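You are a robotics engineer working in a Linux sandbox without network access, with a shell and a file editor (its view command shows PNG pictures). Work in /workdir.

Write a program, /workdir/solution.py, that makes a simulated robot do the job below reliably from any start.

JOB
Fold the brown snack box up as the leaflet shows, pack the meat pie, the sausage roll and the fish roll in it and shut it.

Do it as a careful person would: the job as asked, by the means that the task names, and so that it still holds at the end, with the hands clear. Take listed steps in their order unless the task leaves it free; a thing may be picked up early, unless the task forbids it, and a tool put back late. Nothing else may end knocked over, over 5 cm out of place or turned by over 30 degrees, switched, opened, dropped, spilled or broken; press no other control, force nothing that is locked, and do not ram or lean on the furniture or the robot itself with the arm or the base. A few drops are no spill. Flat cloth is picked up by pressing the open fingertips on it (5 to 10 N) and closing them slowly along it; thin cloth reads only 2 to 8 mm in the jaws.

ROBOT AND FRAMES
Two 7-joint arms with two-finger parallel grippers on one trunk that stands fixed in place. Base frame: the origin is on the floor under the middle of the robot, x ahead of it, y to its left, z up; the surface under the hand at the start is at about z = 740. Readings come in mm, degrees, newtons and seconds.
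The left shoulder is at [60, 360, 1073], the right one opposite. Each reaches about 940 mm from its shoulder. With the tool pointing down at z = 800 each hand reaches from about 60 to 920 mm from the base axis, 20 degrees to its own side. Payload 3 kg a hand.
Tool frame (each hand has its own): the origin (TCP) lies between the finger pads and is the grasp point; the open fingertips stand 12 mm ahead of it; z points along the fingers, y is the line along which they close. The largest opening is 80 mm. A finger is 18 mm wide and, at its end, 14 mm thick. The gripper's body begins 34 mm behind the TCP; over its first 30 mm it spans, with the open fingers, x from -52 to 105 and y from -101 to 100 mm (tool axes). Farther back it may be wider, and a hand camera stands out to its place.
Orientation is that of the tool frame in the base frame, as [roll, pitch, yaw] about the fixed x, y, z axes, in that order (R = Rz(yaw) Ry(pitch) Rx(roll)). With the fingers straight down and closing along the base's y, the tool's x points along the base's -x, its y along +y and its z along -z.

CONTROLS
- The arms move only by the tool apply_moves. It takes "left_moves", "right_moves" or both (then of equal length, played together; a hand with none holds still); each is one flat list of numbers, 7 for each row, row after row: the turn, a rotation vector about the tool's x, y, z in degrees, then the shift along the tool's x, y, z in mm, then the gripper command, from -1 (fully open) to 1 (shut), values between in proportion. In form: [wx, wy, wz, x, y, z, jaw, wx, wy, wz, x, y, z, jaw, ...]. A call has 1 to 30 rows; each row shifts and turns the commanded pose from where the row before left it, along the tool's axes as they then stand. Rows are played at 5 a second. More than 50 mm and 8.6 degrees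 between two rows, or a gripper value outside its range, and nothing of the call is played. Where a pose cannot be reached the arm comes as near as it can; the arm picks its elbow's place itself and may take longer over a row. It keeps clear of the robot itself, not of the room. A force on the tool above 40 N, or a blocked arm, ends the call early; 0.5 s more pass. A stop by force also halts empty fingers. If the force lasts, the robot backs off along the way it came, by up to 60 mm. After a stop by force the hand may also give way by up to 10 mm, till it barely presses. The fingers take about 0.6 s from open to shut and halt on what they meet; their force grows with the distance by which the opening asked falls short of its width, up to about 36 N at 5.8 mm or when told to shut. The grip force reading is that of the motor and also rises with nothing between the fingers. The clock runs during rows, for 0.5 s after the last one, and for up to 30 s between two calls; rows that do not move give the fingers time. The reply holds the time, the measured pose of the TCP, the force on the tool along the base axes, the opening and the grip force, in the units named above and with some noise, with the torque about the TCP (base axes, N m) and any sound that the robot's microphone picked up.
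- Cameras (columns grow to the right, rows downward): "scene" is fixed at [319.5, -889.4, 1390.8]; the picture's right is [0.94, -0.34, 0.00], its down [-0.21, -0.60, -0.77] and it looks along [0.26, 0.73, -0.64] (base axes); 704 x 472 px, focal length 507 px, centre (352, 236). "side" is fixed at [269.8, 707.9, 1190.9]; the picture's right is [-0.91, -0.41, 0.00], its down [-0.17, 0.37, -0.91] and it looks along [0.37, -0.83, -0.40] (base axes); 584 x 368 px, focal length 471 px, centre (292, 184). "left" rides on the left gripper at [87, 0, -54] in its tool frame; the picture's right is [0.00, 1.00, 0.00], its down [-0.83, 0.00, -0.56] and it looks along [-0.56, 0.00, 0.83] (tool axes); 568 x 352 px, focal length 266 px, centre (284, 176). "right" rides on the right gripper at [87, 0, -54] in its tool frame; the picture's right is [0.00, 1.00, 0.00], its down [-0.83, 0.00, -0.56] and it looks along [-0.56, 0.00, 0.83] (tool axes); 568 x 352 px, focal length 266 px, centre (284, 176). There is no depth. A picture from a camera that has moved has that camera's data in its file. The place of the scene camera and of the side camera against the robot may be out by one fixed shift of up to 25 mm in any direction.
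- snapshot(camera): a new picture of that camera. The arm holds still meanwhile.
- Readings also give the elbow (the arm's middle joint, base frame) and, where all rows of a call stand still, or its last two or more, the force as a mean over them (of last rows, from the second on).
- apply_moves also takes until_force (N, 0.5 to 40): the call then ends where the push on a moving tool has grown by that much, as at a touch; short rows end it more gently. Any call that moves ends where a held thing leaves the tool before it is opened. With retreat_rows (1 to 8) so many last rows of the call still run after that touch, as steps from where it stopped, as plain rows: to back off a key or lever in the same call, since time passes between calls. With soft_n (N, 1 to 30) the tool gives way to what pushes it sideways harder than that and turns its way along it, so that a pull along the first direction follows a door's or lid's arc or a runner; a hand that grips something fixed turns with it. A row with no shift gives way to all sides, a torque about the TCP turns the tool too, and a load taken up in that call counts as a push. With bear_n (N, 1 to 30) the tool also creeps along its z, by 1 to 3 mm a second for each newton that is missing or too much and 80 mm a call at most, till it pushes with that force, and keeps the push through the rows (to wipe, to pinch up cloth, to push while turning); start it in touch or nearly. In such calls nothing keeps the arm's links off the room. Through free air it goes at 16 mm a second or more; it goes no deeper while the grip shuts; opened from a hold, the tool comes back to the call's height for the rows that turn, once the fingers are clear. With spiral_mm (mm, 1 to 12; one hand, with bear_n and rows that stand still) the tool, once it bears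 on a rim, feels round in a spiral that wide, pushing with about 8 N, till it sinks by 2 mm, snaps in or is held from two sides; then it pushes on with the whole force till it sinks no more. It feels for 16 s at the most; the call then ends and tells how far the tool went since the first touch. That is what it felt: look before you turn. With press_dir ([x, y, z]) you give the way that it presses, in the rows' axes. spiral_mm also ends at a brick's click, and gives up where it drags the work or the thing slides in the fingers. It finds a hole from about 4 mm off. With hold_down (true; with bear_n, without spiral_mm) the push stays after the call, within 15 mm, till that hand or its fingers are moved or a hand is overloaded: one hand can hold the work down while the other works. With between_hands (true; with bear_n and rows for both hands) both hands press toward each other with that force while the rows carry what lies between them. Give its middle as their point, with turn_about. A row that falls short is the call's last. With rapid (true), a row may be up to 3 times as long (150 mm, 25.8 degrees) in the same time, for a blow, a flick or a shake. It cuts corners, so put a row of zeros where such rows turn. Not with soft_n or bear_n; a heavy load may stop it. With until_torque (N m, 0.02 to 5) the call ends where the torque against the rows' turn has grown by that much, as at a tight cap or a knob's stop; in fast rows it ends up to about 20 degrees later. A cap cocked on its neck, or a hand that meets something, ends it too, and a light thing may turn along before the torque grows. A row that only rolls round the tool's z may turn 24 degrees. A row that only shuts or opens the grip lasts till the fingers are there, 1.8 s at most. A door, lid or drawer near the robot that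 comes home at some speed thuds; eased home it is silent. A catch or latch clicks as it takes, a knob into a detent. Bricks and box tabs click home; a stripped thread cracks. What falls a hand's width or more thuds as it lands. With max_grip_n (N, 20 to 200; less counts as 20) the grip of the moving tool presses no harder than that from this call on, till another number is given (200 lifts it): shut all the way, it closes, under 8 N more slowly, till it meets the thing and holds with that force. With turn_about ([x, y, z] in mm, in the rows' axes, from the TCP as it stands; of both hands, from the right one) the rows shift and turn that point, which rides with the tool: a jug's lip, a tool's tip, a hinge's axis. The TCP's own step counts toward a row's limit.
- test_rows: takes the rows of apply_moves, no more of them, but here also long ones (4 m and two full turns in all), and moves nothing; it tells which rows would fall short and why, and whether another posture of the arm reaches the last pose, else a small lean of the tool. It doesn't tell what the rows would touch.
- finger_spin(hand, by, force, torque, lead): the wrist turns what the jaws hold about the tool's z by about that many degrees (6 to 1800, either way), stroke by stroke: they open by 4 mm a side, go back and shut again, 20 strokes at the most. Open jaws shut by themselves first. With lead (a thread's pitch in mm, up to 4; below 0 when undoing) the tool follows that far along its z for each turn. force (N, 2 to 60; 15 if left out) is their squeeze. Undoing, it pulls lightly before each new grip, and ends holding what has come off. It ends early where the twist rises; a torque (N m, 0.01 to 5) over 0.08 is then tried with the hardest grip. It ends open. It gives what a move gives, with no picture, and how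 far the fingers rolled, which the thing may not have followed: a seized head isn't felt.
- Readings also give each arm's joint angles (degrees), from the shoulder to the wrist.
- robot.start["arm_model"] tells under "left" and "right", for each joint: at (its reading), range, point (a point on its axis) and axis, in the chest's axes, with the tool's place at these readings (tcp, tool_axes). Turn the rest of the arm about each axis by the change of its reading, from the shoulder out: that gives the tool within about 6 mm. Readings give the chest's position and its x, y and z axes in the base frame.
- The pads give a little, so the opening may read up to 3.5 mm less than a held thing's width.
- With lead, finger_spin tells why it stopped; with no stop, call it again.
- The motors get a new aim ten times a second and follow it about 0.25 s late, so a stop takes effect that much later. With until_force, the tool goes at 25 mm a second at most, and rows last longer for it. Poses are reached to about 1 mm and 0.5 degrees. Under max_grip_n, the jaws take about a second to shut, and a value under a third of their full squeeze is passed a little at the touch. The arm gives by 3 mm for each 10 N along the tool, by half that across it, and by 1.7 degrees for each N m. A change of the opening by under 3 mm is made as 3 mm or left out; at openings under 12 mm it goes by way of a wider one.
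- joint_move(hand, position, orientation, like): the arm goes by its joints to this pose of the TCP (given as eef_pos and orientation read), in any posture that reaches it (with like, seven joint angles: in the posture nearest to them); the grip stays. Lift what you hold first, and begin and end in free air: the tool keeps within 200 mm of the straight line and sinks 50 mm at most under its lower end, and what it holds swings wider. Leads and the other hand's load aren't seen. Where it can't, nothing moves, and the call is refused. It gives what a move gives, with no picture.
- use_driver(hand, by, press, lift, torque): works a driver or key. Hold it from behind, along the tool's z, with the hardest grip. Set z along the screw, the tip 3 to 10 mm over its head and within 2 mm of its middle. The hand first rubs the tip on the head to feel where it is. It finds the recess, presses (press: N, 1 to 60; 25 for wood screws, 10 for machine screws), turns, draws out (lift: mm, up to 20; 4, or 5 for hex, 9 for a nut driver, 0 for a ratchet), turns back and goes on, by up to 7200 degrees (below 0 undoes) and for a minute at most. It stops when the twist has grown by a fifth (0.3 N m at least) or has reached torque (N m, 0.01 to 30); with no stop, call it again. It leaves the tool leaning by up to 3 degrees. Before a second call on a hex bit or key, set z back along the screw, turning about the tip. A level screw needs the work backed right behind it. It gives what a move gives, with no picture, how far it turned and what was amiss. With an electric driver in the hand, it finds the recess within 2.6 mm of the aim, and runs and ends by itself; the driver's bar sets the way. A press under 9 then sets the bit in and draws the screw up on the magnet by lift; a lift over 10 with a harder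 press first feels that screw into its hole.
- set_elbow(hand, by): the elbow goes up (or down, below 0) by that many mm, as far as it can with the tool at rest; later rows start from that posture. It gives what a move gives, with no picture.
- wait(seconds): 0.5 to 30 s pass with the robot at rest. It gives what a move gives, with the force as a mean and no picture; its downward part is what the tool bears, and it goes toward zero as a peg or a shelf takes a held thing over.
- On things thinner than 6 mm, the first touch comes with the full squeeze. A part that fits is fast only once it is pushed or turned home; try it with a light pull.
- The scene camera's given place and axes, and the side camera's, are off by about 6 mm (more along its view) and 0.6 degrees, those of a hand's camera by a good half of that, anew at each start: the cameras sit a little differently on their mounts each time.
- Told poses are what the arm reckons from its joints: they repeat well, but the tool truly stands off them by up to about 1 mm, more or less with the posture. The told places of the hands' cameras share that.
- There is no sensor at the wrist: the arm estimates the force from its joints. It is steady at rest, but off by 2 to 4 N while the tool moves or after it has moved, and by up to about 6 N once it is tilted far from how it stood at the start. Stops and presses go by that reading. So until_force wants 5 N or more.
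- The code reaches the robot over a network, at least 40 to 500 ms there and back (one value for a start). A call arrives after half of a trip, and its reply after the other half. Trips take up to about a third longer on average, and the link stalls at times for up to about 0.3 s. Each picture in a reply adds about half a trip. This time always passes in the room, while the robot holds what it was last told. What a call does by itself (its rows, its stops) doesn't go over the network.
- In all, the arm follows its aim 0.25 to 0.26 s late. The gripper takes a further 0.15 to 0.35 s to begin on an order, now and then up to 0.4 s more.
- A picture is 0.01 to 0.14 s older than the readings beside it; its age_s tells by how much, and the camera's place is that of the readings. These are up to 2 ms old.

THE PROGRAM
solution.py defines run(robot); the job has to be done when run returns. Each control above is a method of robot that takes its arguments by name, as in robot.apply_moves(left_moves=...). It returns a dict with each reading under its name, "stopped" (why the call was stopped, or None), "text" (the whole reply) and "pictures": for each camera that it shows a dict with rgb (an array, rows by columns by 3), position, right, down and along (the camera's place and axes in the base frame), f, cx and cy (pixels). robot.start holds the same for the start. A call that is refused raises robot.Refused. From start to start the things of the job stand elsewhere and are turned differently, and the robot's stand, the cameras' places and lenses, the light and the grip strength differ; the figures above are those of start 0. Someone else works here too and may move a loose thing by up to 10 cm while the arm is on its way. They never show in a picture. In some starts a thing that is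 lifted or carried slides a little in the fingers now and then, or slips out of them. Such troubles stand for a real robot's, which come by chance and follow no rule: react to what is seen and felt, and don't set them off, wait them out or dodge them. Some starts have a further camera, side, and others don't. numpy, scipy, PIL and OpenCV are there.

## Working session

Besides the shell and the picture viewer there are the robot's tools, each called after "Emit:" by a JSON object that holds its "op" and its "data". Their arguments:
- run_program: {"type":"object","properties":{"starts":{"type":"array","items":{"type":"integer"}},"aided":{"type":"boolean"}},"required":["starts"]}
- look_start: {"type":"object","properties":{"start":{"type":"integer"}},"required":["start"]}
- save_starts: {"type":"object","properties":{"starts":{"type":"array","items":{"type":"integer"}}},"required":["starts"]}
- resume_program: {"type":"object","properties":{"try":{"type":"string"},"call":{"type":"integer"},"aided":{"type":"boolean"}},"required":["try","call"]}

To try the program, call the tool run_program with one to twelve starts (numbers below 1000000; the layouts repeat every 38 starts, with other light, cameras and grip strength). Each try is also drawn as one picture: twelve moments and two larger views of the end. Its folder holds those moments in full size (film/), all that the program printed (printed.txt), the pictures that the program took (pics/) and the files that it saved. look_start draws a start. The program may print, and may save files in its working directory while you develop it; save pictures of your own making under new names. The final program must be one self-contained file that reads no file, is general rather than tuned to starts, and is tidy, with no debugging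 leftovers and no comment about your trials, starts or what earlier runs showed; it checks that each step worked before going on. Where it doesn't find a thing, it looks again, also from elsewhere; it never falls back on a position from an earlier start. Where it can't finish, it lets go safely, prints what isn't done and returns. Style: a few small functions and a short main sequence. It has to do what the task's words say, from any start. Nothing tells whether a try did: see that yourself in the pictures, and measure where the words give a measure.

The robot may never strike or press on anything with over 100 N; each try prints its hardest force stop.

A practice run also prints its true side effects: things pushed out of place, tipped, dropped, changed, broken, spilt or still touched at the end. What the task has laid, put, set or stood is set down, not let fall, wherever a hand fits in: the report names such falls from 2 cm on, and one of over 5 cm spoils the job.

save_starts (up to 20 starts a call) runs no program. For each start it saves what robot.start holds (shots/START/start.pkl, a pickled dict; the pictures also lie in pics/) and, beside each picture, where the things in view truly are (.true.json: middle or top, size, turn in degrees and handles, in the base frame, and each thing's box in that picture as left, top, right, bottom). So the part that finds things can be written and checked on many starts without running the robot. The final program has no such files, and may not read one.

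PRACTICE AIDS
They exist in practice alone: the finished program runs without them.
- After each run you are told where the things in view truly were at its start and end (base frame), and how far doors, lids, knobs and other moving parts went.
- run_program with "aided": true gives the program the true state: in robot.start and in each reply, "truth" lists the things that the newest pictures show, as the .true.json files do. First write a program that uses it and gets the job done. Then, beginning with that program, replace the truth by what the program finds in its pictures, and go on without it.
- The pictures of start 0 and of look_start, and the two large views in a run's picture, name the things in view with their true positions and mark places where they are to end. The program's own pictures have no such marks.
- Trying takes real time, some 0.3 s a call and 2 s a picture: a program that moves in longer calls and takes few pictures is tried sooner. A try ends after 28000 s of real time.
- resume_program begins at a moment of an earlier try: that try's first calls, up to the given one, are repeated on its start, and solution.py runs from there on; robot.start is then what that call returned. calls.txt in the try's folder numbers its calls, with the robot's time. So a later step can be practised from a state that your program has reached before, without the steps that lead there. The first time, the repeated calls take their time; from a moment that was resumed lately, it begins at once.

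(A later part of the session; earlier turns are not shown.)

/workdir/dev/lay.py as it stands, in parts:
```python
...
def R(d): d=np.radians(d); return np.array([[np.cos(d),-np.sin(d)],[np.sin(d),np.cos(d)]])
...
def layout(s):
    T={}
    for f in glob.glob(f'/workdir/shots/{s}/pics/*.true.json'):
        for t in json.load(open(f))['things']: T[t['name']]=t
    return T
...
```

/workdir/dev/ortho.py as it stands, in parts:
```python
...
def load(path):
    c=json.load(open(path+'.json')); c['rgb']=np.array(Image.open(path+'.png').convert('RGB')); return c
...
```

```bash
cd /workdir; cat dev/kin.py dev/ortho.py dev/lay.py dev/edge2.py dev/mont.py
```

```text
import numpy as np, pickle
from scipy.spatial.transform import Rotation as Rot
from scipy.optimize import least_squares
exec(open('/workdir/dev/lib0.py').read())
exec(open('/workdir/dev/lib1.py').read())
S = pickle.load(open('/workdir/shots/18/start.pkl','rb')); M = S['arm_model']; CH = np.array([0,0,1073.])
def fk(h, q):
    m = M[h]; R = np.eye(3); t = np.zeros(3); pts = []
    for i in range(7):
        p = np.array(m['point'][i]); pts.append(R@p+t+CH)
        Q = rot(m['axis'][i], q[i]-m['at'][i]); t = t + R@(p-Q@p); R = R@Q
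    return R@np.array(m['tool_axes']).T, R@np.array(m['tcp'])+t+CH, pts
def ik(h, R, p, q0, elbow=None, w=0.01):
    lo, hi = np.array(M[h]['range']).T
    def f(q):
        R1, p1, pts = fk(h, q)
        return np.r_[p1-p, 300*Rot.from_matrix(R.T@R1).as_rotvec(), w*(q-q0) if elbow is None else 0.02*(pts[3]-elbow)]
    r = least_squares(f, np.clip(q0, lo+1, hi-1), bounds=(lo, hi))
    return r.x, np.linalg.norm(r.fun[:6]), fk(h, r.x)[2]
def world(F, R, p):
    Q = rot('z', F[2]); R = Q@R
    return R, Q@np.array(p, float)+[F[0], F[1], 740]-12*R[:,2]
def skel(h,q):
    R,p,P=fk(h,q); z=R[:,2]
    return {'fore':(P[3],P[4]),'l6':(P[4],p-207*z),'l7':(p-207*z,p-100*z),'hand':(p-65*z-70*R[:,1],p-65*z+70*R[:,1]),'fing':(p-40*z,p+12*z),'cam':(p+R@[87,0,-66],)*2,'blk':(p+R@[-40,0,-70],)*2}
def dist(a,b):
    t=np.linspace(0,1,21)[:,None]; A=a[0]+t*(a[1]-a[0]); B=b[0]+t*(b[1]-b[0]); return np.linalg.norm(A[:,None]-B[None],axis=2).min()
def axes(h,q):
    m = M[h]; R = np.eye(3); out=[]
    for i in range(7):
        out.append(R@np.array(m['axis'][i])); R = R@rot(m['axis'][i], q[i]-m['at'][i])
    return out
skel0 = skel
def skel(h,q):
    S_=skel0(h,q); w=S_['l6'][0]; a=axes(h,q)[5]*(-1 if h=='left' else 1); e=S_['fore'][0]
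    S_['bulge']=(w+80*a, w+80*a+0.45*(e-w)); return S_
def near(A,B,n=4): return sorted((round(dist(A[i],B[j])),'L'+i,'R'+j) for i in A for j in B if i in ('bulge','fore','l6') or j in ('bulge','fore','l6'))[:n]
import json, numpy as np, cv2
from PIL import Image
def load(path):
    c=json.load(open(path+'.json')); c['rgb']=np.array(Image.open(path+'.png').convert('RGB')); return c
def project(c,P):
    d=P-np.array(c['position'])
    z=d@np.array(c['along'])
    return np.stack([c['cx']+c['f']*(d@np.array(c['right']))/z, c['cy']+c['f']*(d@np.array(c['down']))/z],-1)
def ortho(c,centre,th,xr,yr,res,z):
    X,Y=np.meshgrid(np.arange(*xr,res),np.arange(*yr,res),indexing='ij')
    ct,st=np.cos(th),np.sin(th)
    P=np.stack([centre[0]+ct*X-st*Y,centre[1]+st*X+ct*Y,np.full_like(X,z)],-1)
    uv=project(c,P).astype(np.float32)-0.5
    return cv2.remap(c['rgb'],uv[...,0],uv[...,1],cv2.INTER_CUBIC)
if __name__=='__main__':
    for n,yr in (('014',(-400,240)),('016',(-20,240)),('018',(-260,60)),('021',(-400,-100))):
        c=load(f'runs/003_start0/pics/{n}_right')
        res=0.4 if n=='014' else 0.25
        xr=(-160,160)
        im=ortho(c,(600.4,-181),np.radians(-4.5),xr,yr,res,742.8).copy()
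        for x in range(-160,160,20):
            r=int((x-xr[0])/res); cv2.line(im,(0,r),(im.shape[1],r),(255,255,255),1) if x%100==0 else cv2.line(im,(0,r),(15,r),(255,255,255),1); cv2.putText(im,str(x),(16,r),0,0.45,(255,255,0))
        for y in range(yr[0],yr[1],20):
            r=int((y-yr[0])/res); cv2.line(im,(r,0),(r,im.shape[0]),(255,255,255),1) if y%100==0 else cv2.line(im,(r,0),(r,15),(255,255,255),1); cv2.putText(im,str(y),(r,28),0,0.4,(255,255,0))
        Image.fromarray(im).save(f'dev/o{n}.png')
import json,glob,numpy as np,cv2
from PIL import Image
def R(d): d=np.radians(d); return np.array([[np.cos(d),-np.sin(d)],[np.sin(d),np.cos(d)]])
half=np.array([(0,212),(88,209),(91,152),(143,152),(144.7,-152),(88,-152),(130,-205),(130,-308),(81,-332),(71,-377),(0,-377)])
out=np.vstack([half,half[::-1]*[-1,1]])
def layout(s):
    T={}
    for f in glob.glob(f'/workdir/shots/{s}/pics/*.true.json'):
        for t in json.load(open(f))['things']: T[t['name']]=t
    return T
if __name__=='__main__':
    sc=0.2; W=int(1200*sc); H=int(800*sc)
    big=np.full((H*6,W*7,3),255,np.uint8)
    for s in range(38):
        T=layout(s); im=np.full((H,W,3),235,np.uint8)
        def px(P): P=np.array(P); return np.stack([(450-P[:,1])*sc,(1100-P[:,0])*sc],1).astype(np.int32)
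        B=T['brown snack box']
        cv2.fillPoly(im,[px(out@R(B['yaw']-180).T+B['centre'][:2])],(190,150,100))
        cv2.polylines(im,[px(out+[550,-100])],True,(0,0,255))
        for n,c in (('meat pie',(220,180,0)),('sausage roll',(200,60,0)),('fish roll',(0,150,0)),('leaflet',(90,90,90))):
            if n in T:
                t=T[n]; q=np.array([(1,1),(1,-1),(-1,-1),(-1,1)])*np.array(t['size'][:2])/2
                cv2.fillPoly(im,[px(q@R(t['yaw']).T+t['centre'][:2])],c)
        cv2.putText(im,str(s),(2,14),0,0.5,(0,0,0)); cv2.rectangle(im,(0,0),(W-1,H-1),(0,0,0))
        big[(s//7)*H:(s//7+1)*H,(s%7)*W:(s%7+1)*W]=im
    Image.fromarray(big).save('/workdir/dev/t.png')
import sys; sys.path.insert(0,'/workdir/dev')
from ortho import *
from lay import layout
import os
rows=[]
for s in range(38):
    acc=None
    ims=[]
    for cam in ('scene','side','left','right'):
        if not os.path.exists(f'shots/{s}/pics/000_{cam}.png'): continue
        c=load(f'shots/{s}/pics/000_{cam}')
        im=ortho(c,(0,0),0,(250,1250),(-800,700),6,740).astype(float)
        X,Y=np.meshgrid(np.arange(250,1250,6),np.arange(-800,700,6),indexing='ij')
        front=(np.stack([X,Y,X*0+740],-1)-c['position'])@np.array(c['along'])>0
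        g=((im[...,1]-im[...,0])/(im.sum(-1)+1)>0.07)&front
        acc=g if acc is None else acc|g
        if cam=='scene': base=im
    xs=np.where(acc.sum(1)>25)[0]; ys=np.where(acc.sum(0)>25)[0]
    B=layout(s)['brown snack box']
    print(s,'edge',250+6*xs[0],'far',250+6*xs[-1],'y',-800+6*ys[0],-800+6*ys[-1],'box',B['centre'][:2],B['yaw']%360-180, 'gap',B['centre'][0]-250-6*xs[0])
    im=base.astype(np.uint8)[::-1,::-1].copy()
    for x in (400,600,800): cv2.line(im,(0,int((1250-x)/6)),(250,int((1250-x)/6)),(255,0,0))
    cv2.putText(im,str(s),(2,14),0,0.5,(255,255,0)); rows.append(im)
rows+= [rows[0]*0]*4
Image.fromarray(np.vstack([np.hstack(rows[i:i+7]) for i in range(0,42,7)])).save('dev/t.png')
import sys,glob
from PIL import Image, ImageDraw
# usage: mont.py run pattern cols scale [first last] [crop l t r b]
run=sorted(glob.glob('/workdir/runs/*'))[-1] if sys.argv[1]=='-' else glob.glob(f'/workdir/runs/{sys.argv[1]}*')[0]
fs=sorted(f for f in glob.glob(f'{run}/pics/*.png') if any(p in f.split('/')[-1] for p in sys.argv[2].split(',')))
if sys.argv[2]=='film': fs=sorted(glob.glob(f'{run}/film/*.png'))
cols=int(sys.argv[3]); sc=float(sys.argv[4])
if len(sys.argv)>6: fs=fs[int(sys.argv[5]):(int(sys.argv[6]) or None)]
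ims=[]
for f in fs:
    im=Image.open(f).convert('RGB')
    if len(sys.argv)>7: im=im.crop(tuple(int(v) for v in sys.argv[7:11]))
    im=im.resize((int(im.width*sc),int(im.height*sc)),Image.LANCZOS); ImageDraw.Draw(im).text((2,2),f.split('/')[-1],fill=(255,255,0)); ims.append(im)
w=max(i.width for i in ims); h=max(i.height for i in ims)
W=Image.new('RGB',(w*cols,h*((len(ims)+cols-1)//cols)))
for i,im in enumerate(ims): W.paste(im,((i%cols)*w,(i//cols)*h))
W.save('/workdir/dev/t.png'); print(run,len(ims),W.size)
```

```bash
cd /workdir; python -c "
import pickle,numpy as np,glob
from PIL import Image
ims=[]
for s in (34,28,5,16):
    V=pickle.load(open(f'runs/081_start{s}/views.pkl','rb'))
    ims.append(np.hstack([v[1]['rgb'] for v in V]))
im=Image.fromarray(np.vstack(ims)); im=im.resize((int(im.width*.8),int(im.height*.8))); im.save('dev/t.png')
print(V[0][1].keys()); print(V[0][3][:3])
"; cat dev/e13.py | head -40; cat dev/e12.py | head -40; cat runs/030_start18/calls.txt | head -30
```

```text
dict_keys(['position', 'right', 'down', 'along', 'f', 'cx', 'cy', 'age_s', 'rgb'])
[{'name': 'brown snack box', 'centre': [600.0, -291.0, 741.0], 'size': [183.0, 193.0, 3.0], 'yaw': 178.0, 'tilt': 0, 'foot_top_z': [740.0, 743.0]}, {'name': 'meat pie', 'centre': [760.0, 27.0, 753.0], 'size': [112.0, 57.0, 26.0], 'yaw': -25.0, 'tilt': 0, 'foot_top_z': [740.0, 766.0]}, {'name': 'brown snack box inside', 'top': [600.0, -293.0, 743.0], 'size': [156.0, 156.0], 'yaw': 178.0}]
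def run(robot):
    b = Bot(robot); b.frame(497.6, -110.8, 2)
    def pr():
        for h in HANDS: print(h, b.r[h+'_joint angles'], b.r[h+'_elbow'], b.r[h+'_eef_pos'], b.r[h+'_orientation'])
    pr()
    for by in (-30, -50):
        b.r = robot.set_elbow(hand='right', by=by); print(b.r['text'][-300:]); pr(); robot.snapshot(camera='scene'); robot.snapshot(camera='side')
def ears(b):
    swing(b, 'left', tool(-90), [0, 185, 140], -90)
    b.go(right=(tool(90), [100, -140, 100], 40))
    hold(b, 'left', tool(-90), 0, 185, press=7)
    for sx in (1, -1): ear3(b, 'right', sx, -1, 90, top=156, r=45, z=25)
    lift(b, 'left', 100); refresh(b)
    b.go(right=[(tool(90), [0, -180, 100], 0)])
    hold(b, 'right', tool(90), 0, -180, press=7)
    for sx in (1, -1): ear3(b, 'left', sx, 1, -90, top=156, r=45, z=25)
    lift(b, 'right', 100); refresh(b); show(b, 'end')
def crease_inner(b):
    RP = tool(-90, rx=-15)
    b.go(left=[(tool(-100), [-40, 170, 110], 0), (RP, [0, 180, 100], 0)], right=(tool(90), [-94, -62, 100], 36))
    hold(b, 'left', RP, 0, 172, press=3)
    tip(b, 'right', tool(90), -93.5, -62, (0, 156.3, 1.35), 'x', -50, 0.25, z=35)
    lift(b, 'left'); refresh(b); show(b, 'creased')
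def roll(b):
    b.go(left=[fork(0, 235, 70, 5, 0)], right=(tool(90), [0, -170, 100], 0))
    hold(b, 'right', tool(90), 0, -170, press=9)
    b.go(left=[fork(0, 225, 5, 5, 0)])
    b.go(left=[fork(0, 156.3+53*cs(a)[0]+5, max(5, 53*cs(a)[1]-8), 5, 0) for a in range(15, 90, 5)], step=5); show(b, 'a', 'scene', 'left'); b.log(HANDS)
    for p in ((142, 65, 10, 15), (113, 74, 15, 28), (86, 72, 20, 34), (64, 62, 20, 36), (60, 48, 15, 34), (60, 32, 8, 32), (62, 18, 0, 30), (71.5, 18, 0, 20), (81.5, 18, 0, 10), (87, 18, 0, 0)):
        b.go(left=[fork(0, *p)], step=4); show(b, str(p), 'scene', 'left'); b.log(['left'])
    b.still('left', 5); b.log(['left'])
    b.still('left', 4, op=30); lift(b, 'left', 80)
    lift(b, 'right', 100); refresh(b); show(b, 'end')
def run(robot):
    b = Bot(robot); refresh(b)
    ears(b); crease_inner(b); roll(b)
1 2.8 s apply_moves
2 5.0 s apply_moves
3 6.3 s apply_moves
4 8.3 s apply_moves
5 9.7 s apply_moves
6 9.8 s snapshot
7 10.0 s snapshot
8 10.2 s snapshot
9 10.3 s snapshot
10 17.3 s apply_moves
11 18.5 s apply_moves
12 22.3 s apply_moves
13 23.7 s apply_moves
14 30.8 s apply_moves
15 33.6 s apply_moves
16 38.2 s apply_moves
17 38.3 s snapshot
18 42.0 s apply_moves
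19 42.1 s snapshot
20 44.0 s apply_moves
21 44.1 s snapshot
22 44.3 s snapshot
23 44.4 s snapshot
24 44.6 s snapshot
25 46.1 s apply_moves
26 49.4 s joint_move
27 57.8 s joint_move
28 59.3 s apply_moves
29 61.1 s apply_moves
30 62.5 s apply_moves
```

View /workdir/dev/t.png

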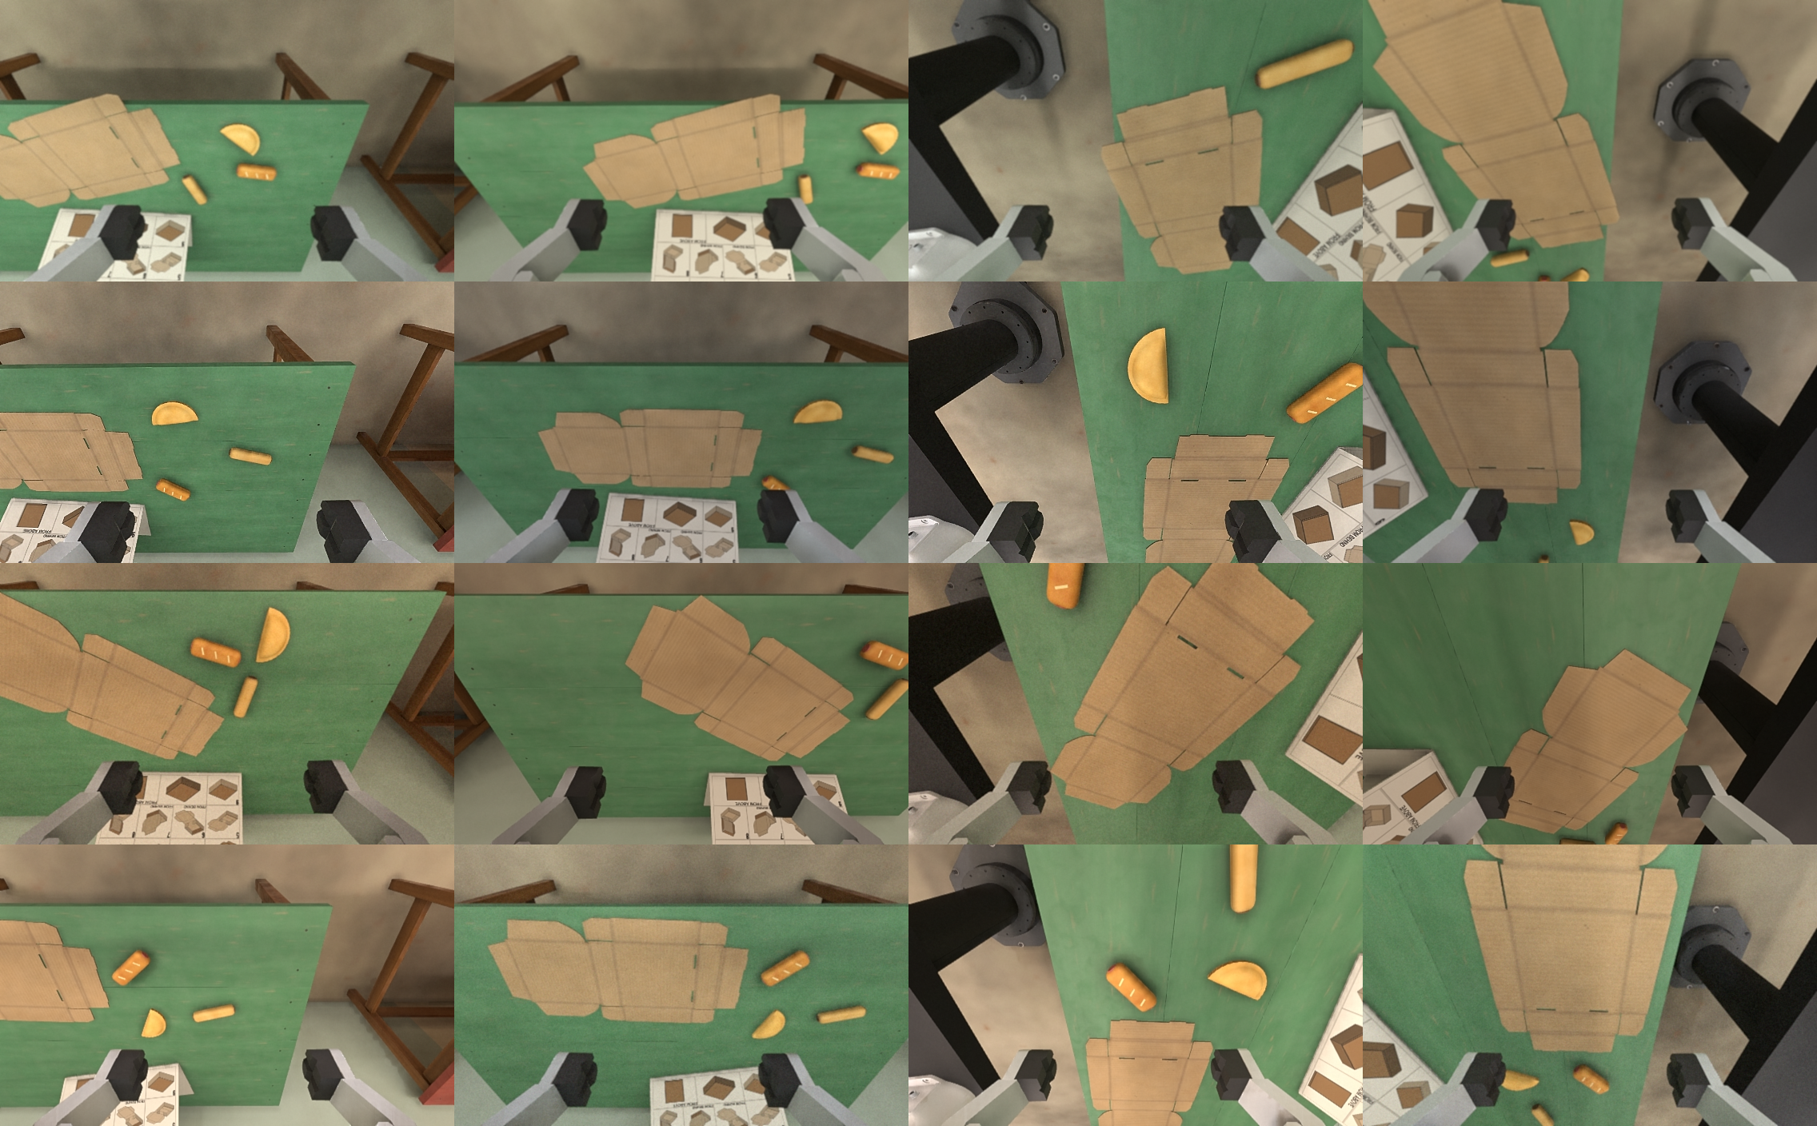

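View /workdir/dev/o014.png

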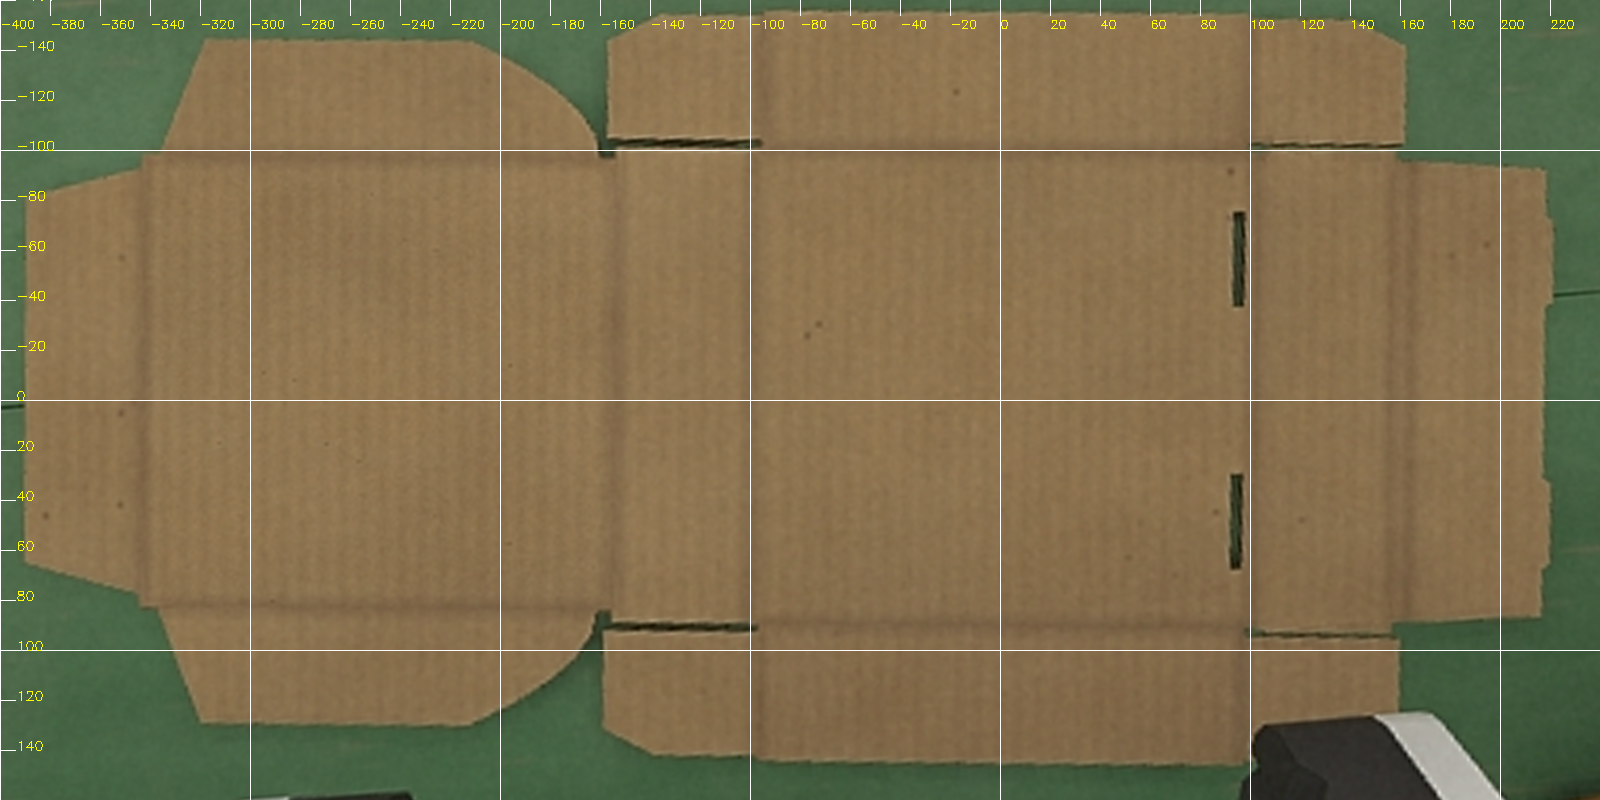

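```bash
cd /workdir; python dev/edge2.py > dev/edges.txt; python - <<'E'
import sys; sys.path.insert(0,'dev')
from lay import *
for l in open('dev/edges.txt'):
    w=l.split(); s=int(w[0]); T=layout(s); B=T['brown snack box']; th=B['yaw']%360-180; c=np.array(B['centre'][:2])
    d=lambda p,sy: int(np.linalg.norm(c+R(th)@p-[60,sy]))
    Lf=T.get('leaflet')
    print(s,'edge',w[2],'y',w[6],w[7],'box',c,th,'Lfar/near',d([100,166],360),d([-100,166],360),'Rfar/near',d([95,-342],-360),d([-95,-342],-360),'leaf',Lf and Lf['centre'][:2],[tuple(int(v) for v in T[n]['centre'][:2]) for n in ('meat pie','sausage roll','fish roll') if n in T])
E
```

```text
0 edge 394 y -800 496 box [ 600. -181.] -5.0 Lfar/near 758 584 Rfar/near 628 442 leaf None [(554, 151), (784, 65), (585, 277)]
1 edge 436 y -800 442 box [ 583. -241.] -18.0 Lfar/near 820 632 Rfar/near 559 371 leaf None [(474, 44), (513, 185), (736, 164)]
2 edge 382 y -800 544 box [ 560. -159.] -6.0 Lfar/near 716 540 Rfar/near 578 391 leaf None [(473, 98), (793, 120), (678, 133)]
3 edge 352 y -800 472 box [ 597. -207.] -8.0 Lfar/near 779 603 Rfar/near 616 431 leaf None [(464, 80), (567, 79), (693, 67)]
4 edge 430 y -788 640 box [ 623. -110.] -31.0 Lfar/near 826 626 Rfar/near 477 305 leaf None [(535, 237), (632, 382), (744, 303)]
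5 edge 376 y -734 634 box [650.   5.] -31.0 Lfar/near 805 611 Rfar/near 495 353 leaf None [(466, 334), (494, 210), (610, 278)]
6 edge 430 y -800 520 box [ 640. -184.] -4.0 Lfar/near 791 616 Rfar/near 673 487 leaf None [(544, 131), (818, 57), (671, 144)]
7 edge 388 y -800 568 box [ 631. -149.] 17.0 Lfar/near 696 571 Rfar/near 766 597 leaf None [(576, 155), (727, 256), (499, 311)]
8 edge 370 y -800 490 box [ 568. -195.] 28.0 Lfar/near 631 569 Rfar/near 758 612 leaf None [(491, 98), (575, 204), (705, 138)]
9 edge 388 y -722 658 box [593. -34.] 4.0 Lfar/near 659 482 Rfar/near 651 462 leaf [952.0, -94.0] [(476, 369), (702, 378), (612, 264)]
10 edge 430 y -740 646 box [720. -16.] 7.0 Lfar/near 765 584 Rfar/near 796 607 leaf None [(531, 339), (646, 388), (711, 264)]
11 edge 364 y -776 598 box [520. -19.] 2.0 Lfar/near 592 415 Rfar/near 566 377 leaf [939.0, -87.0] [(501, 292), (424, 291), (641, 339)]
12 edge 370 y -800 550 box [ 613. -153.] 6.0 Lfar/near 719 564 Rfar/near 694 514 leaf None [(454, 244), (486, 114), (667, 193)]
13 edge 382 y -776 616 box [584. -54.] -9.0 Lfar/near 701 508 Rfar/near 566 377 leaf None [(467, 284), (567, 266), (698, 270)]
14 edge 340 y -794 610 box [586.  43.] 13.0 Lfar/near 600 429 Rfar/near 701 512 leaf [929.0, -166.0] [(464, 327), (797, 150), (763, 258)]
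15 edge 382 y -800 502 box [ 532. -201.] 10.0 Lfar/near 661 539 Rfar/near 645 479 leaf None [(559, 133), (740, 98), (641, 284)]
16 edge 418 y -800 460 box [ 600. -291.] -2.0 Lfar/near 809 656 Rfar/near 681 510 leaf None [(760, 27), (566, 8), (707, 197)]
17 edge 436 y -794 604 box [ 584. -113.] -17.0 Lfar/near 751 555 Rfar/near 526 337 leaf None [(547, 321), (689, 279), (808, 342)]
18 edge 358 y -788 544 box [ 546. -108.] 0.0 Lfar/near 659 490 Rfar/near 587 401 leaf None [(449, 214), (597, 192), (654, 291)]
19 edge 376 y -800 490 box [ 621. -155.] 12.0 Lfar/near 707 568 Rfar/near 733 559 leaf None [(458, 115), (567, 246), (707, 188)]
20 edge 382 y -800 586 box [ 594. -205.] 5.0 Lfar/near 732 585 Rfar/near 681 507 leaf None [(483, 105), (634, 150), (641, 279)]
21 edge 424 y -800 574 box [ 662. -133.] 7.0 Lfar/near 750 590 Rfar/near 744 563 leaf None [(467, 172), (626, 305), (715, 173)]
22 edge 370 y -800 448 box [ 562. -247.] 0.0 Lfar/near 746 596 Rfar/near 639 467 leaf None [(485, 56), (729, 5), (621, 63)]
23 edge 478 y -794 616 box [ 655. -108.] -29.0 Lfar/near 848 648 Rfar/near 520 346 leaf None [(614, 199), (795, 225), (564, 325)]
24 edge 400 y -782 622 box [636. -60.] -19.0 Lfar/near 782 582 Rfar/near 557 374 leaf None [(486, 327), (681, 254), (660, 190)]
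25 edge 358 y -758 670 box [ 573. -126.] -12.0 Lfar/near 731 542 Rfar/near 548 358 leaf None [(456, 385), (829, 206), (683, 300)]
26 edge 418 y -800 490 box [ 670. -176.] 15.0 Lfar/near 750 618 Rfar/near 799 630 leaf None [(525, 190), (664, 201), (816, 130)]
27 edge 376 y -734 592 box [569. -95.] 30.0 Lfar/near 575 495 Rfar/near 762 602 leaf [941.0, -103.0] [(422, 224), (735, 234), (578, 320)]
28 edge 472 y -800 508 box [ 732. -231.] -1.0 Lfar/near 884 713 Rfar/near 790 608 leaf None [(587, 100), (857, 64), (722, 290)]
29 edge 346 y -782 640 box [ 593. -100.] -7.0 Lfar/near 721 534 Rfar/near 592 402 leaf None [(458, 222), (760, 309), (605, 231)]
30 edge 454 y -746 688 box [655. -61.] -16.0 Lfar/near 791 592 Rfar/near 594 409 leaf [973.0, -109.0] [(545, 237), (669, 377), (747, 256)]
31 edge 478 y -800 544 box [ 652. -130.] -1.0 Lfar/near 767 590 Rfar/near 690 503 leaf None [(750, 296), (712, 181), (858, 128)]
32 edge 478 y -704 676 box [623. -52.] -19.0 Lfar/near 767 567 Rfar/near 543 362 leaf None [(577, 299), (705, 234), (837, 307)]
33 edge 424 y -800 544 box [588. -87.] -11.0 Lfar/near 724 532 Rfar/near 561 372 leaf None [(520, 227), (639, 335), (665, 182)]
34 edge 514 y -800 550 box [ 677. -123.] 16.0 Lfar/near 730 590 Rfar/near 805 631 leaf None [(612, 270), (723, 307), (796, 133)]
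35 edge 448 y -800 400 box [ 633. -260.] -33.0 Lfar/near 919 719 Rfar/near 523 335 leaf None [(568, 111), (712, 93), (839, 12)]
36 edge 406 y -800 598 box [ 660. -168.] -17.0 Lfar/near 844 649 Rfar/near 612 422 leaf None [(511, 125), (654, 133), (752, 389)]
37 edge 412 y -800 550 box [ 641. -150.] 1.0 Lfar/near 759 590 Rfar/near 694 509 leaf None [(549, 197), (677, 166), (824, 169)]
```

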